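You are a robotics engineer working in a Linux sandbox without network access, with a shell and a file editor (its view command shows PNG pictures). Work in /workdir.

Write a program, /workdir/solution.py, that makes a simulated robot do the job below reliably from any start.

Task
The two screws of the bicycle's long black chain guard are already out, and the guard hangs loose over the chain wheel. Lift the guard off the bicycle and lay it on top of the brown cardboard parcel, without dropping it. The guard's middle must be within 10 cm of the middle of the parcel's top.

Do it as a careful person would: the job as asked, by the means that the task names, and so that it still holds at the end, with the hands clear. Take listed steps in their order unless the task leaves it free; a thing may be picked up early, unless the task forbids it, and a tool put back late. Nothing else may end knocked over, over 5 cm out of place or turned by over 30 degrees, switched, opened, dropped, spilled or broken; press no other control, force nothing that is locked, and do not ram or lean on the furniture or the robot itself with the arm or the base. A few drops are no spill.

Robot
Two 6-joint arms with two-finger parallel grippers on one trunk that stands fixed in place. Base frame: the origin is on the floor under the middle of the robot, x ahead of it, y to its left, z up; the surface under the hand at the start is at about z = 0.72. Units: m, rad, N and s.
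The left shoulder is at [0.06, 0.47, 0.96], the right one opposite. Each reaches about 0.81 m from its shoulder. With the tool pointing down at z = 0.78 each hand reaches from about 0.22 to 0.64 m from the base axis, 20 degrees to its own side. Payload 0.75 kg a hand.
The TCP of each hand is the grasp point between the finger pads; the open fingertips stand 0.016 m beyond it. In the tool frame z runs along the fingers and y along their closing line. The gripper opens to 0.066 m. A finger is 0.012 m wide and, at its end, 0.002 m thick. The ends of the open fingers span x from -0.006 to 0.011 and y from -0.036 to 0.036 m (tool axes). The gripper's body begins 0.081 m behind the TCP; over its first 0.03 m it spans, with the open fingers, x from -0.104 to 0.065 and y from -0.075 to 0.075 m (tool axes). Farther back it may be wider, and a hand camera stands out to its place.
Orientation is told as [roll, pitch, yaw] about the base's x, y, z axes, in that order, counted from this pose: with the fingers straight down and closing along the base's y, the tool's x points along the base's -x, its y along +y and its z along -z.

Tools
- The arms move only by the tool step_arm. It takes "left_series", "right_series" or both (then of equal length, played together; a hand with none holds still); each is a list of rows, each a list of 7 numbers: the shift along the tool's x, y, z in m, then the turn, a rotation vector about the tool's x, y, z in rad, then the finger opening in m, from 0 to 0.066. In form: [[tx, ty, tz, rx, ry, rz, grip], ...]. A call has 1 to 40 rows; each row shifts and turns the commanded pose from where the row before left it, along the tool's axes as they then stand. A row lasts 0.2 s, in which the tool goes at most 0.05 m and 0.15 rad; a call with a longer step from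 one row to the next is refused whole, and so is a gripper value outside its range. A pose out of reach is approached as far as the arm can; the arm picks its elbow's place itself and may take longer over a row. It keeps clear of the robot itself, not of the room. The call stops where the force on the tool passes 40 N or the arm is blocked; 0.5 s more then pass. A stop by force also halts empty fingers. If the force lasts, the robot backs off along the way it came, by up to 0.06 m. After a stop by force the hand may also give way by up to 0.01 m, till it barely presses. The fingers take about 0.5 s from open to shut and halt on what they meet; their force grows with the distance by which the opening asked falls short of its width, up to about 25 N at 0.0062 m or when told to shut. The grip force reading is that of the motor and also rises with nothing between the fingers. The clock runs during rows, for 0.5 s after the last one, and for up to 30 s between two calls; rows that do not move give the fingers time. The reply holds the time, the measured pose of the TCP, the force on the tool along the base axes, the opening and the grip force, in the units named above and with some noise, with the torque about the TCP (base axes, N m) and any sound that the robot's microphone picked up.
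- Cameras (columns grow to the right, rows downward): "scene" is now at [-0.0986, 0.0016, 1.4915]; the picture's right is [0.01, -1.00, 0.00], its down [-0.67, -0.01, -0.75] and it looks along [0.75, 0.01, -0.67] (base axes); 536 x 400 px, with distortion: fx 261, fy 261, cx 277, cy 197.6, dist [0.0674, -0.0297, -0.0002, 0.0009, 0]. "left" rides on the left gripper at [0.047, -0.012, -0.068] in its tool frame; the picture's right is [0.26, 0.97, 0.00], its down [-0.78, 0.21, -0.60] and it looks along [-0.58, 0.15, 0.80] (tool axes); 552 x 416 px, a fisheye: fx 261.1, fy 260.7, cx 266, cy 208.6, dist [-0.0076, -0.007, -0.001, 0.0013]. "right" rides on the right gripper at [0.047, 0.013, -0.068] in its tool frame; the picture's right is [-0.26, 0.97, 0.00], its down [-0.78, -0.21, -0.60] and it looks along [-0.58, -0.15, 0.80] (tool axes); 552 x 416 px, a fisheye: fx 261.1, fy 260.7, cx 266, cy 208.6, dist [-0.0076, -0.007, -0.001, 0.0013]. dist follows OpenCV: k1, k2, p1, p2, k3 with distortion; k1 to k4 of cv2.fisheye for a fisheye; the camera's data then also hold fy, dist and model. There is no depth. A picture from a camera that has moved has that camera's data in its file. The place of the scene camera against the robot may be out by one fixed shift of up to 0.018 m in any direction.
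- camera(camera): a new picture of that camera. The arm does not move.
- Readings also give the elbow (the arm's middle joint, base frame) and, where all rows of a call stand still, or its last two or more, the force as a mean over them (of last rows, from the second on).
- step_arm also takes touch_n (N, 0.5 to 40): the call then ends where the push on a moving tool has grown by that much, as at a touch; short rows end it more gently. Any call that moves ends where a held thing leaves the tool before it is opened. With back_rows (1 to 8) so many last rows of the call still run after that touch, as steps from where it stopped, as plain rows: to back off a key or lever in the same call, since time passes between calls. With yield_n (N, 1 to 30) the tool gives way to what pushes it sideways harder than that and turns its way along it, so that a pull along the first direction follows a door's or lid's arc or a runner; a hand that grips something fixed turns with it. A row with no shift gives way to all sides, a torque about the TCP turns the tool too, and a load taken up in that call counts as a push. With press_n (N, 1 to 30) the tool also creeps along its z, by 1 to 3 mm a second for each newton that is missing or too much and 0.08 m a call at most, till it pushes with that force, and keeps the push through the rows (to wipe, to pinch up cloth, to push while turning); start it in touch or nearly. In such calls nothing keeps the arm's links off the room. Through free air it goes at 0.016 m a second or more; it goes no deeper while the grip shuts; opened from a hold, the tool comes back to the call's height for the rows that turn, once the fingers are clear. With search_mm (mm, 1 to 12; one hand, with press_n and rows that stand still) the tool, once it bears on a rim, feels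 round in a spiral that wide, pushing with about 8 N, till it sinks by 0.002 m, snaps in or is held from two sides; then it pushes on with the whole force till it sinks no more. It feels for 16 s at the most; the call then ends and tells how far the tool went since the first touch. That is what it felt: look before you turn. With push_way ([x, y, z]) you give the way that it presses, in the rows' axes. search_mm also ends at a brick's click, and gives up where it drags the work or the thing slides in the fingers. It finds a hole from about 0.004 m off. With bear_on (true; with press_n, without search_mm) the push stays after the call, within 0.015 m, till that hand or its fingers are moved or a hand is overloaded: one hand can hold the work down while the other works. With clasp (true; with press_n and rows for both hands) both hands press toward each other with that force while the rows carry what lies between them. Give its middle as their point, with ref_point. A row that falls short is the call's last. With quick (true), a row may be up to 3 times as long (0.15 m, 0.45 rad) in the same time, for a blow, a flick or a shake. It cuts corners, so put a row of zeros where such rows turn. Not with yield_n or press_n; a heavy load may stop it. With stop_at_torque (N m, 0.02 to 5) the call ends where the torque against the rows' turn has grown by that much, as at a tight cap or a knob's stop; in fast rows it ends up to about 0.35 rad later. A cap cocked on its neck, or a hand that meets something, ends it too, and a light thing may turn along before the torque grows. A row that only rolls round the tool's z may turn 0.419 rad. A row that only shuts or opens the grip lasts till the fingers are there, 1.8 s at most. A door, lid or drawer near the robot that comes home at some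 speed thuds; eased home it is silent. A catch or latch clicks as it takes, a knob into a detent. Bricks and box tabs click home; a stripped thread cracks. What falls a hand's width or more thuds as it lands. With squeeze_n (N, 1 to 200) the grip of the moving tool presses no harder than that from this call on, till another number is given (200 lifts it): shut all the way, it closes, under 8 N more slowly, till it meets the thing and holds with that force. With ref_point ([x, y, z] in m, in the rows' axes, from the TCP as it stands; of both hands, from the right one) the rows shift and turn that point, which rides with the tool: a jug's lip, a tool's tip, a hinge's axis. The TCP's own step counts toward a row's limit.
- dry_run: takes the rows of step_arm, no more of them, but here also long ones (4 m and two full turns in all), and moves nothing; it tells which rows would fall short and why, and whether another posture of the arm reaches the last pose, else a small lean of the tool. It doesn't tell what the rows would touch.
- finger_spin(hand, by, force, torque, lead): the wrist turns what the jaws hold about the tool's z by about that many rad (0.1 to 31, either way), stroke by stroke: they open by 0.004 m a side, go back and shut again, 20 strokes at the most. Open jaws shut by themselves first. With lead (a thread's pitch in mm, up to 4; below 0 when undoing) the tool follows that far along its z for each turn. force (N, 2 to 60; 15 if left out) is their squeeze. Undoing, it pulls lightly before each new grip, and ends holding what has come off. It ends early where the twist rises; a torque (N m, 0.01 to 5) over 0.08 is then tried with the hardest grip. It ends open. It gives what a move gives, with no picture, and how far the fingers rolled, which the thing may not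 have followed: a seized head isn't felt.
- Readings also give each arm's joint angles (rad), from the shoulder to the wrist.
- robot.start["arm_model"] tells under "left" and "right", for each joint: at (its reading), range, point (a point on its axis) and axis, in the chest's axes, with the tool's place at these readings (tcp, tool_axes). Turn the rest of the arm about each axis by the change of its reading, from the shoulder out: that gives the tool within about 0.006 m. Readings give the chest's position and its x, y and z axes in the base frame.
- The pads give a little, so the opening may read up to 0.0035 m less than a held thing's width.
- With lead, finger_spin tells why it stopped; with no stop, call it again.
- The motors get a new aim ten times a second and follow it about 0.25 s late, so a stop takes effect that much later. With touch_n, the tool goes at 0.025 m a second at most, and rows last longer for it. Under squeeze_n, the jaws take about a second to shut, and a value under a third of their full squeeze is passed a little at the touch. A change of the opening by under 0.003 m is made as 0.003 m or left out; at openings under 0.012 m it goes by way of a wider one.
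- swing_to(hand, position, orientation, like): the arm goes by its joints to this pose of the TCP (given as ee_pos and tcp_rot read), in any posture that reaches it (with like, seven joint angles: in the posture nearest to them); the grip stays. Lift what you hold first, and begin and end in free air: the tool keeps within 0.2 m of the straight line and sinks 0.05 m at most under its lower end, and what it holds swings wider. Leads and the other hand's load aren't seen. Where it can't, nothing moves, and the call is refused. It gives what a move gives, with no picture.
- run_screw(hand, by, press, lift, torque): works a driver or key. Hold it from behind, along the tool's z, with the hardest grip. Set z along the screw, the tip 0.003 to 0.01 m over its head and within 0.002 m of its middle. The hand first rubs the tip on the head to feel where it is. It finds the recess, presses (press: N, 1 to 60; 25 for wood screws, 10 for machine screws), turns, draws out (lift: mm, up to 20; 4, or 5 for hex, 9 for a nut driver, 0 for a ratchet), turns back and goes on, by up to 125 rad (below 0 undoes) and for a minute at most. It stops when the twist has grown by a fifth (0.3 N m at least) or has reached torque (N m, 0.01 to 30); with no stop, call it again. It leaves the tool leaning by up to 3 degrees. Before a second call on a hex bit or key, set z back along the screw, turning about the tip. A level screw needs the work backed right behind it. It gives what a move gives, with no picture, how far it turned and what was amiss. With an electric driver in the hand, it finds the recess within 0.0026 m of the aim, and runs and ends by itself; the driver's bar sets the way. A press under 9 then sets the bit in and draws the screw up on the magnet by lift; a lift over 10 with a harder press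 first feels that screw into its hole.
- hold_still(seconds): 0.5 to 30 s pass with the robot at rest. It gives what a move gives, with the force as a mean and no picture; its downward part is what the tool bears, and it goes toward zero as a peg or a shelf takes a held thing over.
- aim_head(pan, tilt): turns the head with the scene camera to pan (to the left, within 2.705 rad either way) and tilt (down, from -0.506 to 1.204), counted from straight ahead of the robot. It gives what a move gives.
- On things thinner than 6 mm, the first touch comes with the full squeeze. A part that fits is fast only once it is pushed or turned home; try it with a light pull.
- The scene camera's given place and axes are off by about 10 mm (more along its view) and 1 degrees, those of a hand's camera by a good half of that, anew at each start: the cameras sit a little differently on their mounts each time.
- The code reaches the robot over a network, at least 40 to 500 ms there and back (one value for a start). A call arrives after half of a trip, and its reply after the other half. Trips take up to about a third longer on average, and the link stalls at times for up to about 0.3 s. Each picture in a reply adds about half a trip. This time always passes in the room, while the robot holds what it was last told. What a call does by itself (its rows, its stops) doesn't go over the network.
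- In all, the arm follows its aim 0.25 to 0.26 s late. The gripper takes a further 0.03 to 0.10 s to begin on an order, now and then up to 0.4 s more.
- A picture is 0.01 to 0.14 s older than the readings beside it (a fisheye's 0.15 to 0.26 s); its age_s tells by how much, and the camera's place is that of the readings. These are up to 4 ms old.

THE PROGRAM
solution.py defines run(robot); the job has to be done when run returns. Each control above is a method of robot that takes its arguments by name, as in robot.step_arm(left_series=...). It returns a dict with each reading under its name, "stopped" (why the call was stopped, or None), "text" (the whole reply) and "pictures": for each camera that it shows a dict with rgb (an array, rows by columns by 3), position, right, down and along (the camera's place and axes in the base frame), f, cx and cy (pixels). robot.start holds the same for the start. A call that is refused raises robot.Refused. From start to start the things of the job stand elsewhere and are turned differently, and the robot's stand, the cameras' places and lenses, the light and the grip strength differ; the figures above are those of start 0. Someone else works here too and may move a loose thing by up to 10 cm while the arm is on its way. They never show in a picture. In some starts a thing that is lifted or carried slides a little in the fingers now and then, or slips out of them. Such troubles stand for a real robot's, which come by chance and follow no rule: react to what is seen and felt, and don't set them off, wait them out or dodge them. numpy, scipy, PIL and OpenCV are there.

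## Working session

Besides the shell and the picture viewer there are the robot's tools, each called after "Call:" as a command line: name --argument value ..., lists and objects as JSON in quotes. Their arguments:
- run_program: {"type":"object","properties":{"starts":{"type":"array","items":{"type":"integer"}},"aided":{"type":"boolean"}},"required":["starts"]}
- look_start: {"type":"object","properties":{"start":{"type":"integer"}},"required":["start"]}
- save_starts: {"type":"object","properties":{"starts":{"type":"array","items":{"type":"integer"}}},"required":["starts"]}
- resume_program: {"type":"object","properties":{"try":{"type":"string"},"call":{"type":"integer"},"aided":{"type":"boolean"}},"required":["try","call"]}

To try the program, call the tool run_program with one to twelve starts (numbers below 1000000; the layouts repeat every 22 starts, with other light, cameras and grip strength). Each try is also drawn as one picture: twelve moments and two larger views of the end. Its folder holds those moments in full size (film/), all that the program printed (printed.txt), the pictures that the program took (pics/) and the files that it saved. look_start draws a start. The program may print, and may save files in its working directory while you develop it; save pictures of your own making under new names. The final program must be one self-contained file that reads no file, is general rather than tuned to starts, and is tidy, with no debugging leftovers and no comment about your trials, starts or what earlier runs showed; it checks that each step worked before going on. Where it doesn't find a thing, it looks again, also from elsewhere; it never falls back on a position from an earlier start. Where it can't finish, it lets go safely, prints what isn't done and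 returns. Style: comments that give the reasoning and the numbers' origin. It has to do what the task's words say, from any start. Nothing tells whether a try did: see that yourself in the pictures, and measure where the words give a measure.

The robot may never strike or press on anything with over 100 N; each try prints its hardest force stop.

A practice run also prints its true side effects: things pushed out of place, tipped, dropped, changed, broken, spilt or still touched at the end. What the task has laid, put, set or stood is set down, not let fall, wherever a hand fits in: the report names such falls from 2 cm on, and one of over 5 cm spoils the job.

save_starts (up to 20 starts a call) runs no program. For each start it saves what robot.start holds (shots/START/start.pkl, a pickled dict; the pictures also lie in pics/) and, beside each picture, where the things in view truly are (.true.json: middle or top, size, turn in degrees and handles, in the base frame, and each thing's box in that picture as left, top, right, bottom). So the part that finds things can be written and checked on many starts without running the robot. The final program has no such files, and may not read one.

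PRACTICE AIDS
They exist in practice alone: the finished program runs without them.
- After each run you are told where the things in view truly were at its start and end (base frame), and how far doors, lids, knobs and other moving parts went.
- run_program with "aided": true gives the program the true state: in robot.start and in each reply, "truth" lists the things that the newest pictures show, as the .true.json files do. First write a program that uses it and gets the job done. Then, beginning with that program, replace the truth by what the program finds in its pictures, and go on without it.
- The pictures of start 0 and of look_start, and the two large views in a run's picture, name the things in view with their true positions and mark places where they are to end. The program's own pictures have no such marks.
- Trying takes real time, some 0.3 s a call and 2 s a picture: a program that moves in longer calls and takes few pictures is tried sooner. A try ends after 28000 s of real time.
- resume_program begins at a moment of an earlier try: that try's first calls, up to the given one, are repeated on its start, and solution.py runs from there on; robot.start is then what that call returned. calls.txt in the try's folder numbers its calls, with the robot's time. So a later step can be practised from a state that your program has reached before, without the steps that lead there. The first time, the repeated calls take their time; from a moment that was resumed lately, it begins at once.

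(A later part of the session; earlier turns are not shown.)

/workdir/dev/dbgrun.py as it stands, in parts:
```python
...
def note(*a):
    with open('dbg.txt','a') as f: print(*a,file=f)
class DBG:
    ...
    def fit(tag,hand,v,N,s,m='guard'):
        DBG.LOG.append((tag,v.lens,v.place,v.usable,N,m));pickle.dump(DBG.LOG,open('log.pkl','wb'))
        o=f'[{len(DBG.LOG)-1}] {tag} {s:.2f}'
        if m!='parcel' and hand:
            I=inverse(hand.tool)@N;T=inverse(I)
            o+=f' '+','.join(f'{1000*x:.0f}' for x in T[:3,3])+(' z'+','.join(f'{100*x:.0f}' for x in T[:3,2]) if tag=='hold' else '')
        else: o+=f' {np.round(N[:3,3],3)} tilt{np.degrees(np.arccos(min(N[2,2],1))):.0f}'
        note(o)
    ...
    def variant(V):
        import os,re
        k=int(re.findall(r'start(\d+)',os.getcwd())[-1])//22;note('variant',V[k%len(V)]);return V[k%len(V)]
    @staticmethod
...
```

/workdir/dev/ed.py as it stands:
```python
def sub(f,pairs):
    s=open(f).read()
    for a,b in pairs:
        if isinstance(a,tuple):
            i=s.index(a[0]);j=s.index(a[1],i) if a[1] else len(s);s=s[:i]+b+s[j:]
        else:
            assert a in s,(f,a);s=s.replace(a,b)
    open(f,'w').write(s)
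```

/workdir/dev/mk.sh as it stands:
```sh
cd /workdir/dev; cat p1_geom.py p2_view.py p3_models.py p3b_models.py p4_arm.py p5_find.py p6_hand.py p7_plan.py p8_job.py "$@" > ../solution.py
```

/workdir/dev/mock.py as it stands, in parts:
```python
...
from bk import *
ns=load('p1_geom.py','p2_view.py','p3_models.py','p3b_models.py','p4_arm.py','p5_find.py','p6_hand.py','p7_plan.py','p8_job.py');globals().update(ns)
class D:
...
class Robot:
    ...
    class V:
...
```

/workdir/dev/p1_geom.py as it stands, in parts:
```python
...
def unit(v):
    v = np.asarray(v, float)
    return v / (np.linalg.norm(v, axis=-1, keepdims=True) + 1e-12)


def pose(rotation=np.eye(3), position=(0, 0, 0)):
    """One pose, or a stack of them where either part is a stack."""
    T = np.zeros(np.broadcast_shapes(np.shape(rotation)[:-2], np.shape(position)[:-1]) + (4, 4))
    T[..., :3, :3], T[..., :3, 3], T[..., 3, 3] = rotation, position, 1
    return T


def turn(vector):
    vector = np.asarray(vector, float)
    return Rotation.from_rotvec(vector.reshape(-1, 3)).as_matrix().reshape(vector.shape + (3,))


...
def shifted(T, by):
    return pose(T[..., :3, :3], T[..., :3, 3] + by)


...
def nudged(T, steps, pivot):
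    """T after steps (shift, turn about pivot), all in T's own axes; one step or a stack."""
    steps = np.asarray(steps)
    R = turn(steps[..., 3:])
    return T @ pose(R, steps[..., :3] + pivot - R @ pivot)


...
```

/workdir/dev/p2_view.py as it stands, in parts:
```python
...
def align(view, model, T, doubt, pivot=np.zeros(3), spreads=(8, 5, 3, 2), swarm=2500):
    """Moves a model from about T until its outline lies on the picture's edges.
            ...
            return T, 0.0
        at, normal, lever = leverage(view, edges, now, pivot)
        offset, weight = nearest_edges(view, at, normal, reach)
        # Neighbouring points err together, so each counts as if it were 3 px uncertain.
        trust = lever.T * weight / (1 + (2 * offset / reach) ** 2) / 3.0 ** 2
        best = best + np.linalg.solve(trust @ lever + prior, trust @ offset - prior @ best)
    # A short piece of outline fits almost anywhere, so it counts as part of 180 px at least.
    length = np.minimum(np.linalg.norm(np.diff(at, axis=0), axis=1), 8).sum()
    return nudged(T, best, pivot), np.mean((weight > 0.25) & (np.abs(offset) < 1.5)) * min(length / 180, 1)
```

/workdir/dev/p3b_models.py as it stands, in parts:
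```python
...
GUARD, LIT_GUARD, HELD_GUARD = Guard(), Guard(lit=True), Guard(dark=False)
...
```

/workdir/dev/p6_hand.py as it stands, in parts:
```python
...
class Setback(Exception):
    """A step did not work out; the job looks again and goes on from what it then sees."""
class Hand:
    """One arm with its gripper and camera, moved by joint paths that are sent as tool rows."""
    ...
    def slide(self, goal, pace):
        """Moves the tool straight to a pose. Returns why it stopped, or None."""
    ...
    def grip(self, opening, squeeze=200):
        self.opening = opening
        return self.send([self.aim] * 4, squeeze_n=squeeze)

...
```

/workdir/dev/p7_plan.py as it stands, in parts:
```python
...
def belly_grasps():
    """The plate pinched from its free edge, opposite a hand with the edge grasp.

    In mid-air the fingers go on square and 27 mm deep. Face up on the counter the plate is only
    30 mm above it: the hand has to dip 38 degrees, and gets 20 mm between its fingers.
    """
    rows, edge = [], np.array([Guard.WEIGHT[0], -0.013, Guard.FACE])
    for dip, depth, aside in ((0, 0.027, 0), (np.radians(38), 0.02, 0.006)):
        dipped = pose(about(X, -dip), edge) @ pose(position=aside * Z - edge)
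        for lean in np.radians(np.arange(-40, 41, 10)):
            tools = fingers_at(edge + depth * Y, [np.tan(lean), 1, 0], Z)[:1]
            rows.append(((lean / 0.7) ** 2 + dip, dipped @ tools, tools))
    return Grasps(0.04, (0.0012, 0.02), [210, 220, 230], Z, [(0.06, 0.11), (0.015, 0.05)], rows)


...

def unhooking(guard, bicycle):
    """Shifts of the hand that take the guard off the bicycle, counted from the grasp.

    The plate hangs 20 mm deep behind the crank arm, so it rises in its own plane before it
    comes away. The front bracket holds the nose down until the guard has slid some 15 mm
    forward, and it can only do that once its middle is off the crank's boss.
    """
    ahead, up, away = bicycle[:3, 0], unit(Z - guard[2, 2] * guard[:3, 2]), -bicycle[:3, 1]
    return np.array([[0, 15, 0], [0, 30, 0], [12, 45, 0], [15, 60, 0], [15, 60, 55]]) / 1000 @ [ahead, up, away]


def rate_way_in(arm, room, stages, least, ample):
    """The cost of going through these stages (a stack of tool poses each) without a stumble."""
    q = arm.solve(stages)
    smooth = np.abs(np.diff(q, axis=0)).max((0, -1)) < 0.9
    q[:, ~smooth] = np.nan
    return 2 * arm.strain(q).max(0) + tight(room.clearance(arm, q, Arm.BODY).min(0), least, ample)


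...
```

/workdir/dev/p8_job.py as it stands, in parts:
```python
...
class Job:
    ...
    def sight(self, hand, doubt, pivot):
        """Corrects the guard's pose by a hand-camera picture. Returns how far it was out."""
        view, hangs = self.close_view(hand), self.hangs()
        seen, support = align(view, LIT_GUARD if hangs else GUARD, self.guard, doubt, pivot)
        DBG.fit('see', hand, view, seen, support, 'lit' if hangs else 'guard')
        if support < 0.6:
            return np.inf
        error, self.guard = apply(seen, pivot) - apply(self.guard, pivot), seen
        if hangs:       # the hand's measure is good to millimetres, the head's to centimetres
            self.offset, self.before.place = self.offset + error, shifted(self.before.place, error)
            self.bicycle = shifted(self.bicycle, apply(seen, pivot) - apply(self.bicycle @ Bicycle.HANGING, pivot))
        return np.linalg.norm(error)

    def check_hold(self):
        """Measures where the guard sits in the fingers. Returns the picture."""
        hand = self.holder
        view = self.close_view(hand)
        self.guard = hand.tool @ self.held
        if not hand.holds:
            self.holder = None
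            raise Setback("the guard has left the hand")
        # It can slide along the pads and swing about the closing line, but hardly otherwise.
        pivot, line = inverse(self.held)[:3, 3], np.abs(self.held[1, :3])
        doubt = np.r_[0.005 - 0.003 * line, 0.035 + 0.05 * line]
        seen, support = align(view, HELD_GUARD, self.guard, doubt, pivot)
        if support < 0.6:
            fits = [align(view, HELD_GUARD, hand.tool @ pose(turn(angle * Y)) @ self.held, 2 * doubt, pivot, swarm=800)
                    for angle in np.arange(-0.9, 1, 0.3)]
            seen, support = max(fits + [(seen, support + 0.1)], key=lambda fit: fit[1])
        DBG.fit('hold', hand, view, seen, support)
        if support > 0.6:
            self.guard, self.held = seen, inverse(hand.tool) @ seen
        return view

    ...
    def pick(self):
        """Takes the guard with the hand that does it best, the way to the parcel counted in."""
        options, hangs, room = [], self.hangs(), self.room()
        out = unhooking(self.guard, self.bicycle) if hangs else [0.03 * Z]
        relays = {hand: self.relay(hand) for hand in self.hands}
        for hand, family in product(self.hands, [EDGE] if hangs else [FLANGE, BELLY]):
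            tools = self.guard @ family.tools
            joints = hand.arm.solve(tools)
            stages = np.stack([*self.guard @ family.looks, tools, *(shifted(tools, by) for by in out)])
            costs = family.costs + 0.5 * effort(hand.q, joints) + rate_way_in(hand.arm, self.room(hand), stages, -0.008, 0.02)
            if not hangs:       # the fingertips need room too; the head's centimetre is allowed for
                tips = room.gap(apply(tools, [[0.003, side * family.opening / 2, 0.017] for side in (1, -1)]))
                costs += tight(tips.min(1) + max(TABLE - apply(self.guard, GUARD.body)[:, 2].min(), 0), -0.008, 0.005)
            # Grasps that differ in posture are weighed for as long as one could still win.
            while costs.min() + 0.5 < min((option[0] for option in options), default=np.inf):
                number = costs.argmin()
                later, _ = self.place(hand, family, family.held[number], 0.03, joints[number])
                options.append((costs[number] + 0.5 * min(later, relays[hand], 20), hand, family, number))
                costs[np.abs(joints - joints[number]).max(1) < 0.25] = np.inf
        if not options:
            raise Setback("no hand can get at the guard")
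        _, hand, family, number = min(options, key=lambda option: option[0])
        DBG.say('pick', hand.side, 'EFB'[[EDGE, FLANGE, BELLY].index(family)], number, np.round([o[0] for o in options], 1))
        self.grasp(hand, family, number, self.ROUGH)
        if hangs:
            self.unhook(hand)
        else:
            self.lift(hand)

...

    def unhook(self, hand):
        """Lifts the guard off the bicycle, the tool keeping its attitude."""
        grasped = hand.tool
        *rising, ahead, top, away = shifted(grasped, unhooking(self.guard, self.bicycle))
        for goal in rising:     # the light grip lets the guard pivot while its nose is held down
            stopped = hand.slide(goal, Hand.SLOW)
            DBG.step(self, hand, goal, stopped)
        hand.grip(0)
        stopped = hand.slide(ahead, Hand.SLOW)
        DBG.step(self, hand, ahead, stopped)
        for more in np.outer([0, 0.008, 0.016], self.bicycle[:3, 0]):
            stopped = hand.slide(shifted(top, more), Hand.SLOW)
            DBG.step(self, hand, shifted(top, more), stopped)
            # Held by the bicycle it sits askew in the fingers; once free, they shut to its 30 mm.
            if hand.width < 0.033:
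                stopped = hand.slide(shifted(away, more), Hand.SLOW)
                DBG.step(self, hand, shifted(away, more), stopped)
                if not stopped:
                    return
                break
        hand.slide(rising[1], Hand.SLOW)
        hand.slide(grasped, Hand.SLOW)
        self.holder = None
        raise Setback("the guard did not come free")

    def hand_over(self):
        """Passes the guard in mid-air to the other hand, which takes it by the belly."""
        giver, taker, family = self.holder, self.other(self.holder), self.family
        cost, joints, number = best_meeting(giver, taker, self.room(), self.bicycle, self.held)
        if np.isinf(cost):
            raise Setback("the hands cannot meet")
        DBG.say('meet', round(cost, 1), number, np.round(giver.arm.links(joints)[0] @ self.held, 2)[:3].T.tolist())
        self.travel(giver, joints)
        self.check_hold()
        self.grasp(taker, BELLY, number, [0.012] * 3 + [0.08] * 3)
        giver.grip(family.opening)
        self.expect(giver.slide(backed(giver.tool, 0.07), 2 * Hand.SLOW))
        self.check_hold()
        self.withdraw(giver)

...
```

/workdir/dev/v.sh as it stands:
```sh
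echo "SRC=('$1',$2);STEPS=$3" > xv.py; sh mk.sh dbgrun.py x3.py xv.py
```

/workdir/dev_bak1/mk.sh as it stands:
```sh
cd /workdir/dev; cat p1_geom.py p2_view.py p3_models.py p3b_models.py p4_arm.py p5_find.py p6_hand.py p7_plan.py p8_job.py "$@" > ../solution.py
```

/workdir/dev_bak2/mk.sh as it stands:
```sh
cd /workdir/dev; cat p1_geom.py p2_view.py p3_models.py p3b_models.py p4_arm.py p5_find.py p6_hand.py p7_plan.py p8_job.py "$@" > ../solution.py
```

```bash
cd /workdir/dev; python3 - <<'E'
from ed import sub
sub('p7_plan.py',[('[210, 220, 230], Z, [(0.06, 0.11), (0.015, 0.05)]','[210, 220, 230], Z, [(0.1, 0.1), (0.025, 0.05)]'),
(('def unhooking(','def rate_way_in'),'''def unhooking(tools, guard, bicycle):
    """Tool poses that take the guard off the bicycle, from one grasp or a stack.

    The plate hangs behind the crank arm, so it rises in its own plane before it comes away.
    The nose clings to the front bracket until it has come forward and out.
    """
    ways = np.array([bicycle[:3, 0], unit(Z - guard[2, 2] * guard[:3, 2]), -bicycle[:3, 1]]) / 1000
    # Ahead, up and away (mm), and how far the hand stands up again (degrees).
    steps = DBG.variant([
        [[0, 15, -2, 0], [3, 30, -2, 0], [10, 42, 8, 0], [14, 50, 22, 0], [16, 55, 38, 0], [16, 60, 60, 0]],
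        [[0, 15, -2, 6], [3, 30, -2, 10], [10, 42, 8, 12], [14, 50, 22, 15], [16, 55, 38, 15], [16, 60, 60, 15]],
        [[0, 15, -2, 6], [0, 30, -2, 10], [0, 45, 8, 12], [3, 52, 22, 15], [8, 58, 38, 15], [12, 60, 60, 15]]])
    return [pose(turn(-np.radians(step[3]) * guard[:3, 0]) @ tools[..., :3, :3], tools[..., :3, 3] + step[:3] @ ways)
            for step in steps]


''')])
sub('p2_view.py',[('''np.abs(offset) < 1.5)) * min(length / 180, 1)
''','''np.abs(offset) < 1.5)) * min(length / 180, 1)


def align_turned(view, model, T, doubt, pivot, axis):
    """Like align, for a thing that may also have swung far about an axis (its own frame)."""
    seen, support = align(view, model, T, doubt, pivot)
    if support > 0.6:
        return seen, support
    fits = [align(view, model, nudged(T, np.r_[0, 0, 0, angle * axis], pivot), 2 * np.asarray(doubt), pivot, swarm=800)
            for angle in np.arange(-0.9, 1, 0.3)]
    return max(fits + [(seen, support + 0.1)], key=lambda fit: fit[1])
''')])
sub('p8_job.py',[
('''        seen, support = align(view, LIT_GUARD if hangs else GUARD, self.guard, doubt, pivot)
''','''        if hangs:
            seen, support = align(view, LIT_GUARD, self.guard, doubt, pivot)
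        else:
            seen, support = align_turned(view, GUARD, self.guard, doubt, pivot, X)
'''),
(('        seen, support = align(view, HELD_GUARD','        DBG.fit(\'hold\''),'''        seen, support = align_turned(view, HELD_GUARD, self.guard, doubt, pivot, self.held[1, :3])
'''),
('''        out = unhooking(self.guard, self.bicycle) if hangs else [0.03 * Z]
''',''),
('''            stages = np.stack([*self.guard @ family.looks, tools, *(shifted(tools, by) for by in out)])
''','''            out = unhooking(tools, self.guard, self.bicycle) if hangs else [shifted(tools, 0.03 * Z)]
            stages = np.stack([*self.guard @ family.looks, tools, *out])
'''),
(('    def unhook(self','    def hand_over'),'''    def unhook(self, hand):
        """Lifts the guard off the bicycle."""
        grasped = hand.tool
        way = unhooking(grasped, self.guard, self.bicycle)
        for goal in way[:2]:    # the light grip lets the guard pivot while its nose is held down
            stopped = hand.slide(goal, Hand.SLOW)
            DBG.step(self, hand, goal, stopped)
        hand.grip(0)
        for more in np.outer([0, 0.008, 0.016], self.bicycle[:3, 0] + Z):
            for goal in way[2:]:
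                stopped = hand.slide(shifted(goal, more), Hand.SLOW)
                DBG.step(self, hand, shifted(goal, more), stopped)
            # Held by the bicycle it sits askew in the fingers; once free, they shut to its 30 mm.
            if not stopped and hand.width < 0.034:
                return
        for goal in way[1], grasped:
            hand.slide(goal, Hand.SLOW)
        self.holder = None
        raise Setback("the guard did not come free")

''')])
sub('dbgrun.py',[("note('variant',V[k%len(V)]);return V[k%len(V)]","return V[k%len(V)]")])
E
cat p1_geom.py | sed -n 1,83p; sh mall.sh
```

```text
from itertools import product

import cv2
import numpy as np
from numpy.linalg import inv as inverse
from scipy.ndimage import map_coordinates
from scipy.optimize import minimize
from scipy.spatial import cKDTree
from scipy.spatial.transform import Rotation

X, Y, Z = np.eye(3)
HANDS = ("left", "right")
DOWN = np.diag([-1.0, 1, -1])                # tool axes at a read orientation of zero
TABLE = 0.72                                # height of the counter (robot's description)


# ---------------------------------------------------------------- poses (4 x 4 matrices)

def unit(v):
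    v = np.asarray(v, float)
    return v / (np.linalg.norm(v, axis=-1, keepdims=True) + 1e-12)


def pose(rotation=np.eye(3), position=(0, 0, 0)):
    """One pose, or a stack of them where either part is a stack."""
    T = np.zeros(np.broadcast_shapes(np.shape(rotation)[:-2], np.shape(position)[:-1]) + (4, 4))
    T[..., :3, :3], T[..., :3, 3], T[..., 3, 3] = rotation, position, 1
    return T


def turn(vector):
    vector = np.asarray(vector, float)
    return Rotation.from_rotvec(vector.reshape(-1, 3)).as_matrix().reshape(vector.shape + (3,))


def turn_of(rotation):
    return Rotation.from_matrix(rotation).as_rotvec()


def about(axis, angles):
    return turn(np.multiply.outer(angles, axis))


def apply(T, points):
    """Points carried by one pose, or by each pose of a stack."""
    points = np.asarray(points)
    moved = np.atleast_2d(points) @ np.swapaxes(T[..., :3, :3], -1, -2) + T[..., None, :3, 3]
    return moved[..., 0, :] if points.ndim == 1 else moved


def shifted(T, by):
    return pose(T[..., :3, :3], T[..., :3, 3] + by)


def backed(tool, by):
    """The tool drawn back along its fingers."""
    return shifted(tool, -by * tool[..., :3, 2])


def axes(z, y):
    """The rotation with this z axis whose y axis is nearest to y."""
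    z = unit(z)
    x = unit(np.cross(y, z))
    return np.column_stack([x, np.cross(z, x), z])


def nudged(T, steps, pivot):
    """T after steps (shift, turn about pivot), all in T's own axes; one step or a stack."""
    steps = np.asarray(steps)
    R = turn(steps[..., 3:])
    return T @ pose(R, steps[..., :3] + pivot - R @ pivot)


def along(corners, step):
    """Evenly spaced points on a polyline, and the direction at each."""
    corners = np.asarray(corners, float)
    legs = np.diff(corners, axis=0)
    run = np.r_[0, np.cumsum(np.linalg.norm(legs, axis=1))]
    count = max(1, round(run[-1] / step))
    at = (np.arange(count) + 0.5) * run[-1] / count
    points = np.column_stack([np.interp(at, run, c) for c in corners.T])
    return points, unit(legs[np.searchsorted(run, at) - 1])

0: L E 43 [1.8 1.5 1.8 2.2 1.8] | cost 2.0 | c2.0 off0 roll35 | c1.7 off0 roll40 | rows 207 16s
1: L E 49 [2.5 3. ] | cost inf | meet 2.4 3  | cost 1.8 | c1.8 off40 roll130 | c1.4 off40 roll130 | rows 309 22s
2: L E 40 [2.3 2.4 2.4 2.5 2.5 1.9 2.9] | cost 2.2 | c2.2 off28 roll30 | c1.6 off28 roll30 | rows 244 18s
3: L E 83 [4.7 4.8 5.3 5.3] | cost 5.1 | meet 2.5 3  | cost 1.6 | c1.6 off28 roll130 | c1.3 off28 roll130 | rows 322 18s
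4: L E 77 [2.8 2.7 3.  3.7 3.3 4. ] | cost 3.8 | c3.8 off20 roll40 | c3.3 off20 roll40 | rows 221 28s
5: SETBACK no hand can get at the guard rows 0 3s
6: L E 47 [1.7 1.8 1.9 2.2 2.1 2.5] | cost 2.4 | c2.4 off20 roll35 | c2.3 off20 roll40 | rows 198 12s
7: L E 54 [6.2 6.6 7.4 8.2] | (m33 -3/13 L14 > -3/21 L13 sp-7) cost inf | meet 2.9 6  | cost 5.4 | c5.4 off45 roll140 | c5.0 off45 roll140 | rows 485 21s
8: R F 76 [11.2  3.2  3.6  4.   3.5  3.3] | cost 3.5 | c3.5 off28 roll180 | c2.9 off28 roll180 | rows 180 19s
9: L E 82 [3.7 3.8 4.1 4.2 4.8] | cost 4.6 | meet 2.3 3  | cost 1.7 | c1.7 off28 roll130 | c1.5 off28 roll130 | rows 327 17s
10: L E 48 [1.5 1.5 1.6 1.6 1.7] | cost 2.1 | c2.1 off20 roll30 | c1.7 off20 roll35 | rows 204 13s
11: L E 46 [2.3 2.6 2.7 2.9 3.6 3.6] | cost 5.4 | meet 1.9 5  | cost 1.5 | c1.5 off40 roll130 | c1.2 off40 roll130 | rows 317 25s
12: L E 48 [3.2 3.9 4.  4.1] | cost 5.5 | meet 2.3 3  | cost 2.8 | c2.8 off20 roll130 | c2.5 off20 roll130 | rows 312 22s
13: L E 51 [2.  1.9 2.1 2.3 2.3] | cost 2.5 | c2.5 off20 roll35 | c2.2 off20 roll40 | rows 199 12s
14: L E 48 [3.  3.2 4.3 4.3 4.5] | cost 5.0 | meet 2.3 3  | cost 2.4 | c2.4 off20 roll130 | c2.0 off20 roll130 | rows 314 24s
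15: L E 70 [2.8 2.1 3.  3.3 2.1 3.4 3.5 2.3 3.5] | cost 2.1 | c2.1 off28 roll30 | c1.5 off28 roll30 | rows 236 18s
16: L E 43 [1.7 1.5 2.2 2.7 2.7 1.9 2.9] | cost 2.0 | c2.0 off0 roll30 | c1.4 off0 roll30 | rows 238 18s
17: L E 51 [3.  3.1 3.1 3.9 4. ] | cost inf | meet 2.1 4  | cost 1.8 | c1.8 off40 roll130 | c1.6 off40 roll130 | rows 313 21s
18: L E 47 [2.3 2.6 2.7 3.1 3.3] | cost inf | meet 2.1 4  | cost 1.5 | c1.5 off20 roll140 | c1.0 off20 roll140 | rows 346 24s
19: L E 49 [2.8 3.2 3.8] | cost inf | meet 2.1 3  | cost 1.5 | c1.5 off20 roll140 | c1.0 off20 roll140 | rows 326 19s
20: L E 51 [3.2 3.3 3.3 3.4 4.  4.2 4.7] | cost 4.4 | meet 2.3 3  | cost 1.6 | c1.6 off28 roll130 | c1.3 off28 roll130 | rows 321 18s
21: L E 44 [1.8 1.4 1.8 1.7 1.5 1.9] | cost 1.9 | c1.9 off0 roll30 | c1.1 off0 roll30 | rows 237 17s
```

```bash
cd /workdir/dev; sh mk.sh dbgrun.py; cat > u.sh <<'E'
# unhook summary: steps after "#n grip"
r=$1; shift; for s in "$@"; do echo == $s; sed 's/stopped in row [0-9]* ([a-z]* hand): the force on the tool passed i/F/; s/\[\[.*\]\]//; s/  */ /g' /workdir/runs/${r}_start$s/dbg.txt | awk '/^pick/{print} /grip$/{f=1;next} /#.* lay/{f=0} f&&/^ !/{n++;next} f{print "  !"n+0, $0;n=0} /SETBACK/&&!f{print}' | cut -c1-100 | head -${N:-16}; done
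E
```

```text
(no output)
```

Call:
run_program --starts '[403,400,399,405,425,422,421,427,447,444,443,449]' --aided true

```text
start 403: the program ran to its end; ended at 252 s after 106 calls; force stops 0; side effects: none; picture: runs/057_start403/film.png
truly, at the start (base frame, m): chain guard middle [0.624, 0.162, 1.022], turned -47.0 degrees; parcel middle [0.685, -0.166, 0.795], turned -137.0 degrees; bicycle stand middle [0.411, 0.453, 0.887], turned to -0.0 degrees (shut 0.0, open 72.0); brown rag middle [0.467, 0.345, 0.735], its own corners [[0.486, 0.395, 0.721], [0.418, 0.438, 0.72], [0.439, 0.34, 0.721], [0.545, 0.351, 0.722]], 25% lying open; short screw middle [0.585, 0.376, 0.724], turned -15.0 degrees; brass valve nut middle [0.591, 0.427, 0.723], turned -35.0 degrees; stand catch middle [0.317, 0.432, 1.092], turned to -0.0 degrees (shut 0.0, open 90.0); pliers handle middle [0.637, 0.335, 0.729], turned to -0.0 degrees (shut -13.0, open 22.0); combination pliers middle [0.651, 0.36, 0.728], turned -45.0 degrees; rear sprocket middle [0.366, 0.433, 1.112], turned to -2.3 degrees (shut 0.0, open 360.0); rear wheel middle [0.399, 0.466, 1.112], turned to 0.0 degrees (shut 0.0, open 360.0); right pedal middle [0.552, 0.102, 0.942], turned to 0.0 degrees (shut 0.0, open 360.0)
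truly, at the end (base frame, m): chain guard middle [0.646, -0.161, 0.885], turned 137.0 degrees; parcel middle [0.685, -0.166, 0.795], turned -137.0 degrees; stand catch middle [0.317, 0.432, 1.092], turned to -0.0 degrees (shut 0.0, open 90.0); rear wheel middle [0.399, 0.466, 1.112], turned to 0.0 degrees (shut 0.0, open 360.0); rear guard bracket middle [0.539, 0.238, 1.11], turned to -0.0 degrees (shut 0.0, open 0.0); bicycle stand middle [0.411, 0.453, 0.887], turned to -0.0 degrees (shut 0.0, open 72.0); rear brake stirrup middle [0.649, 0.213, 1.053], slid to -0.0 (shut 0.0, open 0.004); right pedal middle [0.553, 0.101, 0.941], turned to 0.0 degrees (shut 0.0, open 360.0)
truly, parts that move: bicycle stand turns from 0 (shut) to 72 (open) degrees: -0 at the start, -0 to -0 on the way, -0 at the end; stand catch turns from 0 (shut) to 90 (open) degrees: -0 at the start, -0 to -0 on the way, -0 at the end; pliers handle turns from -13 (shut) to 22 (open) degrees: -0 at the start, -0 to -0 on the way, -0 at the end; rear sprocket turns from 0 (shut) to 360 (open) degrees: -2.3 at the start, -3.7 to -2.3 on the way, -3.6 at the end; rear wheel turns from 0 (shut) to 360 (open) degrees: 0 at the start, 0 to 0 on the way, 0 at the end; right pedal turns from 0 (shut) to 360 (open) degrees: 0 at the start, 0 to 0 on the way, 0 at the end; rear guard bracket turns from 0 (shut) to 0 (open) degrees: 0 at the start, 0 to 0 on the way, -0 at the end; rear brake stirrup slides from 0 (shut) to 4 (open) mm: -0 at the start, -0 to -0 on the way, -0 at the end
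Setback: the guard is not where the hand expected it
The guard lies on the parcel.

start 400: the program ran to its end; ended at 144 s after 62 calls; force stops 0; side effects: none; picture: runs/057_start400/film.png
truly, at the start (base frame, m): chain guard middle [0.605, 0.123, 1.022], turned -92.0 degrees; parcel middle [0.456, -0.118, 0.795], turned 30.0 degrees; stand catch middle [0.58, 0.531, 1.092], turned to -0.0 degrees (shut 0.0, open 90.0); rear sprocket middle [0.615, 0.497, 1.112], turned to -2.3 degrees (shut 0.0, open 360.0); rear wheel middle [0.662, 0.497, 1.112], turned to 0.0 degrees (shut 0.0, open 360.0); front wheel middle [0.622, -0.621, 1.063], turned to -0.6 degrees (shut 0.0, open 360.0); rear guard bracket middle [0.599, 0.237, 1.11], turned to 0.0 degrees (shut 0.0, open 0.0); front brake stirrup middle [0.639, -0.448, 1.407], slid to -0.0 (shut 0.0, open 0.004)
truly, at the end (base frame, m): chain guard middle [0.411, -0.125, 0.865], turned 39.0 degrees; parcel middle [0.456, -0.118, 0.795], turned 30.0 degrees; rear sprocket middle [0.615, 0.497, 1.113], turned to -4.2 degrees (shut 0.0, open 360.0); front wheel middle [0.622, -0.621, 1.063], turned to -0.6 degrees (shut 0.0, open 360.0); rear wheel middle [0.662, 0.497, 1.112], turned to 0.0 degrees (shut 0.0, open 360.0); rear guard bracket middle [0.6, 0.237, 1.11], turned to -0.0 degrees (shut 0.0, open 0.0)
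truly, parts that move: stand catch turns from 0 (shut) to 90 (open) degrees: -0 at the start, -0 to -0 on the way, -0 at the end; rear sprocket turns from 0 (shut) to 360 (open) degrees: -2.3 at the start, -4.2 to -2.3 on the way, -4.2 at the end; rear wheel turns from 0 (shut) to 360 (open) degrees: 0 at the start, 0 to 0 on the way, 0 at the end; front wheel turns from 0 (shut) to 360 (open) degrees: -0.6 at the start, -0.6 to -0.6 on the way, -0.6 at the end; rear guard bracket turns from 0 (shut) to 0 (open) degrees: 0 at the start, 0 to 0 on the way, -0 at the end; front brake stirrup slides from 0 (shut) to 4 (open) mm: -0 at the start, -0 to -0 on the way, -0 at the end; right pedal turns from 0 (shut) to 360 (open) degrees: 0 at the start, 0 to 0 on the way, 0 at the end; bicycle stand turns from 0 (shut) to 72 (open) degrees: -0 at the start, -0 to -0 on the way, -0 at the end
The guard lies on the parcel.

start 399: the program ran to its end; ended at 204 s after 79 calls; force stops 4, the hardest at 40 N; side effects: none; picture: runs/057_start399/film.png
truly, at the start (base frame, m): chain guard middle [0.705, 0.223, 1.022], turned -92.0 degrees; parcel middle [0.534, -0.097, 0.795], turned 102.0 degrees; stand catch middle [0.68, 0.631, 1.092], turned to -0.0 degrees (shut 0.0, open 90.0); rear guard bracket middle [0.699, 0.337, 1.11], turned to 0.0 degrees (shut 0.0, open 0.0); front wheel middle [0.722, -0.521, 1.063], turned to -0.6 degrees (shut 0.0, open 360.0); rear sprocket middle [0.715, 0.597, 1.112], turned to -2.3 degrees (shut 0.0, open 360.0); right pedal middle [0.612, 0.232, 0.942], turned to 0.0 degrees (shut 0.0, open 360.0)
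truly, at the end (base frame, m): chain guard middle [0.537, -0.104, 0.885], turned 99.0 degrees; parcel middle [0.534, -0.097, 0.795], turned 102.0 degrees; stand catch middle [0.68, 0.631, 1.092], turned to -0.0 degrees (shut 0.0, open 90.0); rear guard bracket middle [0.699, 0.337, 1.11], turned to -0.0 degrees (shut 0.0, open 0.0); front wheel middle [0.721, -0.521, 1.062], turned to -0.6 degrees (shut 0.0, open 360.0)
truly, parts that move: stand catch turns from 0 (shut) to 90 (open) degrees: -0 at the start, -0 to -0 on the way, -0 at the end; rear guard bracket turns from 0 (shut) to 0 (open) degrees: 0 at the start, 0 to 0 on the way, -0 at the end; front wheel turns from 0 (shut) to 360 (open) degrees: -0.6 at the start, -0.6 to -0.6 on the way, -0.6 at the end; rear sprocket turns from 0 (shut) to 360 (open) degrees: -2.3 at the start, -60 to -2.3 on the way, -60 at the end; right pedal turns from 0 (shut) to 360 (open) degrees: 0 at the start, 0 to 0 on the way, 0 at the end; rear brake stirrup slides from 0 (shut) to 4 (open) mm: -0 at the start, -0 to -0 on the way, -0 at the end; rear wheel turns from 0 (shut) to 360 (open) degrees: 0 at the start, 0 to 0 on the way, 0 at the end; pedal crank turns from 0 (shut) to 360 (open) degrees: -1 at the start, -25 to -1 on the way, -25 at the end
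The guard lies on the parcel.

start 405: the simulator could not run this start; take another

start 425: the program ran to its end; ended at 237 s after 97 calls; force stops 0; side effects: none; picture: runs/057_start425/film.png
truly, at the start (base frame, m): chain guard middle [0.624, 0.162, 1.022], turned -47.0 degrees; parcel middle [0.685, -0.166, 0.795], turned -137.0 degrees; bicycle stand middle [0.411, 0.453, 0.887], turned to -0.0 degrees (shut 0.0, open 72.0); brown rag middle [0.467, 0.345, 0.735], its own corners [[0.486, 0.395, 0.721], [0.418, 0.438, 0.72], [0.439, 0.34, 0.721], [0.545, 0.351, 0.722]], 25% lying open; short screw middle [0.585, 0.376, 0.724], turned -15.0 degrees; stand catch middle [0.317, 0.432, 1.092], turned to -0.0 degrees (shut 0.0, open 90.0); pliers handle middle [0.637, 0.335, 0.729], turned to -0.0 degrees (shut -13.0, open 22.0); combination pliers middle [0.651, 0.36, 0.728], turned -45.0 degrees; rear sprocket middle [0.366, 0.433, 1.112], turned to -2.3 degrees (shut 0.0, open 360.0); rear wheel middle [0.399, 0.466, 1.112], turned to 0.0 degrees (shut 0.0, open 360.0); right pedal middle [0.552, 0.102, 0.942], turned to 0.0 degrees (shut 0.0, open 360.0)
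truly, at the end (base frame, m): chain guard middle [0.356, 0.136, 0.735], turned 79.0 degrees; parcel middle [0.685, -0.166, 0.795], turned -137.0 degrees; stand catch middle [0.318, 0.433, 1.092], turned to -0.0 degrees (shut 0.0, open 90.0); rear sprocket middle [0.366, 0.433, 1.112], turned to -3.8 degrees (shut 0.0, open 360.0); rear wheel middle [0.4, 0.466, 1.112], turned to 0.0 degrees (shut 0.0, open 360.0); rear guard bracket middle [0.539, 0.239, 1.11], turned to -0.0 degrees (shut 0.0, open 0.0); bicycle stand middle [0.411, 0.454, 0.887], turned to -0.0 degrees (shut 0.0, open 72.0); rear brake stirrup middle [0.649, 0.213, 1.053], slid to -0.0 (shut 0.0, open 0.004); right pedal middle [0.553, 0.101, 0.941], turned to 0.0 degrees (shut 0.0, open 360.0)
truly, parts that move: bicycle stand turns from 0 (shut) to 72 (open) degrees: -0 at the start, -0 to -0 on the way, -0 at the end; stand catch turns from 0 (shut) to 90 (open) degrees: -0 at the start, -0 to -0 on the way, -0 at the end; pliers handle turns from -13 (shut) to 22 (open) degrees: -0 at the start, -0 to -0 on the way, -0 at the end; rear sprocket turns from 0 (shut) to 360 (open) degrees: -2.3 at the start, -3.8 to -2.3 on the way, -3.8 at the end; rear wheel turns from 0 (shut) to 360 (open) degrees: 0 at the start, 0 to 0 on the way, 0 at the end; right pedal turns from 0 (shut) to 360 (open) degrees: 0 at the start, 0 to 0 on the way, 0 at the end; rear guard bracket turns from 0 (shut) to 0 (open) degrees: 0 at the start, 0 to 0 on the way, -0 at the end; rear brake stirrup slides from 0 (shut) to 4 (open) mm: -0 at the start, -0 to -0 on the way, -0 at the end
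Setback: the guard is not where the hand expected it
Setback: the guard is not where the hand expected it
Setback: there is no free way for the arm
Not done: the guard was not seen lying on the parcel.

start 422: the program did not end by itself; ended at 57 s after 37 calls; force stops 0; side effects: chain guard is still touched; picture: runs/057_start422/film.png
truly, at the start (base frame, m): chain guard middle [0.605, 0.123, 1.022], turned -92.0 degrees; parcel middle [0.456, -0.118, 0.795], turned 30.0 degrees; stand catch middle [0.58, 0.531, 1.092], turned to -0.0 degrees (shut 0.0, open 90.0); rear sprocket middle [0.615, 0.497, 1.112], turned to -2.3 degrees (shut 0.0, open 360.0); rear wheel middle [0.662, 0.497, 1.112], turned to 0.0 degrees (shut 0.0, open 360.0); front wheel middle [0.622, -0.621, 1.063], turned to -0.6 degrees (shut 0.0, open 360.0); rear guard bracket middle [0.599, 0.237, 1.11], turned to 0.0 degrees (shut 0.0, open 0.0); front brake stirrup middle [0.639, -0.448, 1.407], slid to -0.0 (shut 0.0, open 0.004)
truly, at the end (base frame, m): chain guard middle [0.549, 0.097, 1.071], turned -96.0 degrees; parcel middle [0.456, -0.118, 0.795], turned 30.0 degrees; rear brake stirrup middle [0.659, 0.142, 1.053], slid to -0.0 (shut 0.0, open 0.004); rear guard bracket middle [0.599, 0.237, 1.11], turned to -0.0 degrees (shut 0.0, open 0.0); pedal crank middle [0.649, -0.003, 1.058], turned to -1.7 degrees (shut 0.0, open 360.0); right pedal middle [0.512, 0.13, 0.94], turned to 0.0 degrees (shut 0.0, open 360.0); long brake rod middle [0.639, -0.185, 1.269], slid to -0.0 (shut -0.001, open 0.005); bicycle middle [0.662, 0.224, 1.34], turned -90.0 degrees; front wheel middle [0.622, -0.621, 1.062], turned to -0.6 degrees (shut 0.0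, open 360.0); left pedal middle [0.811, -0.136, 1.176], turned to 0.0 degrees (shut 0.0, open 360.0); front brake stirrup middle [0.638, -0.448, 1.406], slid to -0.0 (shut 0.0, open 0.004); rear sprocket middle [0.615, 0.497, 1.112], turned to -4.0 degrees (shut 0.0, open 360.0); rear wheel middle [0.662, 0.497, 1.112], turned to 0.0 degrees (shut 0.0, open 360.0)
truly, parts that move: stand catch turns from 0 (shut) to 90 (open) degrees: -0 at the start, -0 to -0 on the way, -0 at the end; rear sprocket turns from 0 (shut) to 360 (open) degrees: -2.3 at the start, -4 to -2.3 on the way, -4 at the end; rear wheel turns from 0 (shut) to 360 (open) degrees: 0 at the start, 0 to 0 on the way, 0 at the end; front wheel turns from 0 (shut) to 360 (open) degrees: -0.6 at the start, -0.6 to -0.6 on the way, -0.6 at the end; rear guard bracket turns from 0 (shut) to 0 (open) degrees: 0 at the start, 0 to 0 on the way, -0 at the end; front brake stirrup slides from 0 (shut) to 4 (open) mm: -0 at the start, -0 to -0 on the way, -0 at the end; right pedal turns from 0 (shut) to 360 (open) degrees: 0 at the start, 0 to 0 on the way, 0 at the end; bicycle stand turns from 0 (shut) to 72 (open) degrees: -0 at the start, -0 to -0 on the way, -0 at the end

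start 421: the program ran to its end; ended at 252 s after 117 calls; force stops 10, the hardest at 40 N; side effects: none; picture: runs/057_start421/film.png
truly, at the start (base frame, m): chain guard middle [0.705, 0.223, 1.022], turned -92.0 degrees; parcel middle [0.534, -0.097, 0.795], turned 102.0 degrees; stand catch middle [0.68, 0.631, 1.092], turned to -0.0 degrees (shut 0.0, open 90.0); rear guard bracket middle [0.699, 0.337, 1.11], turned to 0.0 degrees (shut 0.0, open 0.0); front wheel middle [0.722, -0.521, 1.063], turned to -0.6 degrees (shut 0.0, open 360.0); rear sprocket middle [0.715, 0.597, 1.112], turned to -2.3 degrees (shut 0.0, open 360.0); right pedal middle [0.612, 0.232, 0.942], turned to 0.0 degrees (shut 0.0, open 360.0)
truly, at the end (base frame, m): chain guard middle [0.536, -0.1, 0.885], turned 126.0 degrees; parcel middle [0.534, -0.097, 0.795], turned 102.0 degrees; stand catch middle [0.68, 0.631, 1.092], turned to -0.0 degrees (shut 0.0, open 90.0); rear guard bracket middle [0.699, 0.337, 1.11], turned to -0.0 degrees (shut 0.0, open 0.0); front wheel middle [0.721, -0.521, 1.062], turned to -0.6 degrees (shut 0.0, open 360.0); rear sprocket middle [0.715, 0.597, 1.112], turned to -107.7 degrees (shut 0.0, open 360.0)
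truly, parts that move: stand catch turns from 0 (shut) to 90 (open) degrees: -0 at the start, -0 to -0 on the way, -0 at the end; rear guard bracket turns from 0 (shut) to 0 (open) degrees: 0 at the start, 0 to 0 on the way, -0 at the end; front wheel turns from 0 (shut) to 360 (open) degrees: -0.6 at the start, -0.6 to -0.6 on the way, -0.6 at the end; rear sprocket turns from 0 (shut) to 360 (open) degrees: -2.3 at the start, -107.7 to -2.3 on the way, -107.7 at the end; right pedal turns from 0 (shut) to 360 (open) degrees: 0 at the start, 0 to 0 on the way, 0 at the end; rear brake stirrup slides from 0 (shut) to 4 (open) mm: -0 at the start, -0 to -0 on the way, -0 at the end; pedal crank turns from 0 (shut) to 360 (open) degrees: -1 at the start, -44.9 to -1 on the way, -44.9 at the end; rear wheel turns from 0 (shut) to 360 (open) degrees: 0 at the start, 0 to 0 on the way, -0 at the end
Setback: the fingers missed the guard
The guard lies on the parcel.

start 427: the program ran to its end; ended at 235 s after 104 calls; force stops 15, the hardest at 40 N; side effects: none; picture: runs/057_start427/film.png
truly, at the start (base frame, m): chain guard middle [0.705, 0.223, 1.022], turned -92.0 degrees; parcel middle [0.556, -0.077, 0.795], turned -148.0 degrees; stand catch middle [0.68, 0.631, 1.092], turned to -0.0 degrees (shut 0.0, open 90.0); rear guard bracket middle [0.699, 0.337, 1.11], turned to 0.0 degrees (shut 0.0, open 0.0); front wheel middle [0.722, -0.521, 1.063], turned to -0.6 degrees (shut 0.0, open 360.0); rear sprocket middle [0.715, 0.597, 1.112], turned to -2.3 degrees (shut 0.0, open 360.0); right pedal middle [0.612, 0.232, 0.942], turned to 0.0 degrees (shut 0.0, open 360.0)
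truly, at the end (base frame, m): chain guard middle [0.56, -0.074, 0.885], turned 166.0 degrees; parcel middle [0.556, -0.077, 0.795], turned -148.0 degrees; stand catch middle [0.68, 0.631, 1.092], turned to -0.0 degrees (shut 0.0, open 90.0); rear guard bracket middle [0.699, 0.337, 1.11], turned to -0.0 degrees (shut 0.0, open 0.0); front wheel middle [0.72, -0.521, 1.062], turned to -0.6 degrees (shut 0.0, open 360.0); rear sprocket middle [0.715, 0.597, 1.112], turned to -114.8 degrees (shut 0.0, open 360.0)
truly, parts that move: stand catch turns from 0 (shut) to 90 (open) degrees: -0 at the start, -0 to -0 on the way, -0 at the end; rear guard bracket turns from 0 (shut) to 0 (open) degrees: 0 at the start, 0 to 0 on the way, -0 at the end; front wheel turns from 0 (shut) to 360 (open) degrees: -0.6 at the start, -0.6 to -0.5 on the way, -0.6 at the end; rear sprocket turns from 0 (shut) to 360 (open) degrees: -2.3 at the start, -114.8 to -2.3 on the way, -114.8 at the end; right pedal turns from 0 (shut) to 360 (open) degrees: 0 at the start, 0 to 0 on the way, 0 at the end; rear brake stirrup slides from 0 (shut) to 4 (open) mm: -0 at the start, -0 to -0 on the way, -0 at the end; pedal crank turns from 0 (shut) to 360 (open) degrees: -1 at the start, -47.9 to -1 on the way, -47.9 at the end; rear wheel turns from 0 (shut) to 360 (open) degrees: 0 at the start, 0 to 0 on the way, 0 at the end
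The guard lies on the parcel.

start 447: the program ran to its end; ended at 216 s after 92 calls; force stops 0; side effects: none; picture: runs/057_start447/film.png
truly, at the start (base frame, m): chain guard middle [0.624, 0.162, 1.022], turned -47.0 degrees; parcel middle [0.685, -0.166, 0.795], turned -137.0 degrees; bicycle stand middle [0.411, 0.453, 0.887], turned to -0.0 degrees (shut 0.0, open 72.0); brown rag middle [0.467, 0.345, 0.735], its own corners [[0.486, 0.395, 0.721], [0.418, 0.438, 0.72], [0.439, 0.34, 0.721], [0.545, 0.351, 0.722]], 25% lying open; short screw middle [0.585, 0.376, 0.724], turned -15.0 degrees; stand catch middle [0.317, 0.432, 1.092], turned to -0.0 degrees (shut 0.0, open 90.0); pliers handle middle [0.637, 0.335, 0.729], turned to -0.0 degrees (shut -13.0, open 22.0); combination pliers middle [0.651, 0.36, 0.728], turned -45.0 degrees; rear sprocket middle [0.366, 0.433, 1.112], turned to -2.3 degrees (shut 0.0, open 360.0); rear wheel middle [0.399, 0.466, 1.112], turned to 0.0 degrees (shut 0.0, open 360.0); right pedal middle [0.552, 0.102, 0.942], turned to 0.0 degrees (shut 0.0, open 360.0)
truly, at the end (base frame, m): chain guard middle [0.657, -0.162, 0.885], turned 138.0 degrees; parcel middle [0.685, -0.166, 0.795], turned -137.0 degrees; stand catch middle [0.317, 0.432, 1.092], turned to -0.0 degrees (shut 0.0, open 90.0); rear sprocket middle [0.366, 0.433, 1.112], turned to -17.4 degrees (shut 0.0, open 360.0); rear wheel middle [0.399, 0.466, 1.112], turned to 0.0 degrees (shut 0.0, open 360.0); rear guard bracket middle [0.539, 0.238, 1.11], turned to -0.0 degrees (shut 0.0, open 0.0); bicycle stand middle [0.411, 0.453, 0.887], turned to -0.0 degrees (shut 0.0, open 72.0); rear brake stirrup middle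 [0.649, 0.213, 1.053], slid to -0.0 (shut 0.0, open 0.004)
truly, parts that move: bicycle stand turns from 0 (shut) to 72 (open) degrees: -0 at the start, -0 to -0 on the way, -0 at the end; stand catch turns from 0 (shut) to 90 (open) degrees: -0 at the start, -0 to -0 on the way, -0 at the end; pliers handle turns from -13 (shut) to 22 (open) degrees: -0 at the start, -0 to -0 on the way, -0 at the end; rear sprocket turns from 0 (shut) to 360 (open) degrees: -2.3 at the start, -17.4 to -2.3 on the way, -17.4 at the end; rear wheel turns from 0 (shut) to 360 (open) degrees: 0 at the start, 0 to 0 on the way, 0 at the end; right pedal turns from 0 (shut) to 360 (open) degrees: 0 at the start, 0 to 0 on the way, 0 at the end; rear guard bracket turns from 0 (shut) to 0 (open) degrees: 0 at the start, 0 to 0 on the way, -0 at the end; rear brake stirrup slides from 0 (shut) to 4 (open) mm: -0 at the start, -0 to -0 on the way, -0 at the end
Setback: the parcel is out of reach
The guard lies on the parcel.

start 444: the program ran to its end; ended at 212 s after 87 calls; force stops 2, the hardest at 40 N; side effects: none; picture: runs/057_start444/film.png
truly, at the start (base frame, m): chain guard middle [0.605, 0.123, 1.022], turned -92.0 degrees; parcel middle [0.456, -0.118, 0.795], turned 30.0 degrees; stand catch middle [0.58, 0.531, 1.092], turned to -0.0 degrees (shut 0.0, open 90.0); rear sprocket middle [0.615, 0.497, 1.112], turned to -2.3 degrees (shut 0.0, open 360.0); rear wheel middle [0.662, 0.497, 1.112], turned to 0.0 degrees (shut 0.0, open 360.0); front wheel middle [0.622, -0.621, 1.063], turned to -0.6 degrees (shut 0.0, open 360.0); rear guard bracket middle [0.599, 0.237, 1.11], turned to 0.0 degrees (shut 0.0, open 0.0); front brake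 stirrup middle [0.639, -0.448, 1.407], slid to -0.0 (shut 0.0, open 0.004)
truly, at the end (base frame, m): chain guard middle [0.487, -0.113, 0.885], turned 128.0 degrees; parcel middle [0.456, -0.118, 0.795], turned 30.0 degrees; stand catch middle [0.58, 0.531, 1.092], turned to -0.0 degrees (shut 0.0, open 90.0); rear sprocket middle [0.615, 0.497, 1.112], turned to -36.3 degrees (shut 0.0, open 360.0); front wheel middle [0.621, -0.621, 1.062], turned to -0.6 degrees (shut 0.0, open 360.0); rear wheel middle [0.662, 0.497, 1.112], turned to 0.0 degrees (shut 0.0, open 360.0); rear guard bracket middle [0.599, 0.237, 1.11], turned to -0.0 degrees (shut 0.0, open 0.0); front brake stirrup middle [0.638, -0.448, 1.406], slid to -0.0 (shut 0.0, open 0.004); rear guard screw middle [0.4, -0.5, 0.727], turned -90.0 degrees
truly, parts that move: stand catch turns from 0 (shut) to 90 (open) degrees: -0 at the start, -0 to -0 on the way, -0 at the end; rear sprocket turns from 0 (shut) to 360 (open) degrees: -2.3 at the start, -36.3 to -2.3 on the way, -36.3 at the end; rear wheel turns from 0 (shut) to 360 (open) degrees: 0 at the start, 0 to 0 on the way, 0 at the end; front wheel turns from 0 (shut) to 360 (open) degrees: -0.6 at the start, -0.6 to -0.6 on the way, -0.6 at the end; rear guard bracket turns from 0 (shut) to 0 (open) degrees: 0 at the start, 0 to 0 on the way, -0 at the end; front brake stirrup slides from 0 (shut) to 4 (open) mm: -0 at the start, -0 to -0 on the way, -0 at the end; right pedal turns from 0 (shut) to 360 (open) degrees: 0 at the start, 0 to 0 on the way, 0 at the end; bicycle stand turns from 0 (shut) to 72 (open) degrees: -0 at the start, -0 to -0 on the way, -0 at the end
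The guard lies on the parcel.

start 443: the program ran to its end; ended at 218 s after 87 calls; force stops 6, the hardest at 40 N; side effects: none; picture: runs/057_start443/film.png
truly, at the start (base frame, m): chain guard middle [0.705, 0.223, 1.022], turned -92.0 degrees; parcel middle [0.534, -0.097, 0.795], turned 102.0 degrees; stand catch middle [0.68, 0.631, 1.092], turned to -0.0 degrees (shut 0.0, open 90.0); rear guard bracket middle [0.699, 0.337, 1.11], turned to 0.0 degrees (shut 0.0, open 0.0); front wheel middle [0.722, -0.521, 1.063], turned to -0.6 degrees (shut 0.0, open 360.0); rear sprocket middle [0.715, 0.597, 1.112], turned to -2.3 degrees (shut 0.0, open 360.0); right pedal middle [0.612, 0.232, 0.942], turned to 0.0 degrees (shut 0.0, open 360.0)
truly, at the end (base frame, m): chain guard middle [0.556, -0.121, 0.885], turned 123.0 degrees; parcel middle [0.534, -0.097, 0.795], turned 102.0 degrees; stand catch middle [0.68, 0.631, 1.092], turned to -0.0 degrees (shut 0.0, open 90.0); rear guard bracket middle [0.699, 0.337, 1.11], turned to -0.0 degrees (shut 0.0, open 0.0); front wheel middle [0.721, -0.521, 1.062], turned to -0.6 degrees (shut 0.0, open 360.0); rear sprocket middle [0.715, 0.597, 1.112], turned to -106.0 degrees (shut 0.0, open 360.0)
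truly, parts that move: stand catch turns from 0 (shut) to 90 (open) degrees: -0 at the start, -0 to -0 on the way, -0 at the end; rear guard bracket turns from 0 (shut) to 0 (open) degrees: 0 at the start, 0 to 0 on the way, -0 at the end; front wheel turns from 0 (shut) to 360 (open) degrees: -0.6 at the start, -0.6 to -0.6 on the way, -0.6 at the end; rear sprocket turns from 0 (shut) to 360 (open) degrees: -2.3 at the start, -106 to -2.3 on the way, -106 at the end; right pedal turns from 0 (shut) to 360 (open) degrees: 0 at the start, 0 to 0 on the way, 0 at the end; rear brake stirrup slides from 0 (shut) to 4 (open) mm: -0 at the start, -0 to -0 on the way, -0 at the end; pedal crank turns from 0 (shut) to 360 (open) degrees: -1 at the start, -44.2 to -1 on the way, -44.2 at the end; rear wheel turns from 0 (shut) to 360 (open) degrees: 0 at the start, 0 to 0 on the way, 0 at the end
The guard lies on the parcel.

start 449: the program ran to its end; ended at 208 s after 91 calls; force stops 8, the hardest at 40 N; side effects: none; picture: runs/057_start449/film.png
truly, at the start (base frame, m): chain guard middle [0.705, 0.223, 1.022], turned -92.0 degrees; parcel middle [0.556, -0.077, 0.795], turned -148.0 degrees; stand catch middle [0.68, 0.631, 1.092], turned to -0.0 degrees (shut 0.0, open 90.0); rear guard bracket middle [0.699, 0.337, 1.11], turned to 0.0 degrees (shut 0.0, open 0.0); front wheel middle [0.722, -0.521, 1.063], turned to -0.6 degrees (shut 0.0, open 360.0); rear sprocket middle [0.715, 0.597, 1.112], turned to -2.3 degrees (shut 0.0, open 360.0); right pedal middle [0.612, 0.232, 0.942], turned to 0.0 degrees (shut 0.0, open 360.0)
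truly, at the end (base frame, m): chain guard middle [0.494, -0.032, 0.885], turned 16.0 degrees; parcel middle [0.556, -0.077, 0.795], turned -148.0 degrees; stand catch middle [0.68, 0.631, 1.092], turned to -0.0 degrees (shut 0.0, open 90.0); rear guard bracket middle [0.699, 0.337, 1.11], turned to -0.0 degrees (shut 0.0, open 0.0); front wheel middle [0.721, -0.521, 1.062], turned to -0.6 degrees (shut 0.0, open 360.0); rear sprocket middle [0.715, 0.597, 1.112], turned to -107.0 degrees (shut 0.0, open 360.0)
truly, parts that move: stand catch turns from 0 (shut) to 90 (open) degrees: -0 at the start, -0 to -0 on the way, -0 at the end; rear guard bracket turns from 0 (shut) to 0 (open) degrees: 0 at the start, 0 to 0 on the way, -0 at the end; front wheel turns from 0 (shut) to 360 (open) degrees: -0.6 at the start, -0.6 to -0.6 on the way, -0.6 at the end; rear sprocket turns from 0 (shut) to 360 (open) degrees: -2.3 at the start, -107 to -2.3 on the way, -107 at the end; right pedal turns from 0 (shut) to 360 (open) degrees: 0 at the start, 0 to 0 on the way, 0 at the end; rear brake stirrup slides from 0 (shut) to 4 (open) mm: -0 at the start, -0 to -0 on the way, -0 at the end; pedal crank turns from 0 (shut) to 360 (open) degrees: -1 at the start, -44.6 to -1 on the way, -44.6 at the end; rear wheel turns from 0 (shut) to 360 (open) degrees: 0 at the start, 0 to 0.1 on the way, 0.1 at the end
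Setback: the fingers missed the guard
The guard lies on the parcel.
```

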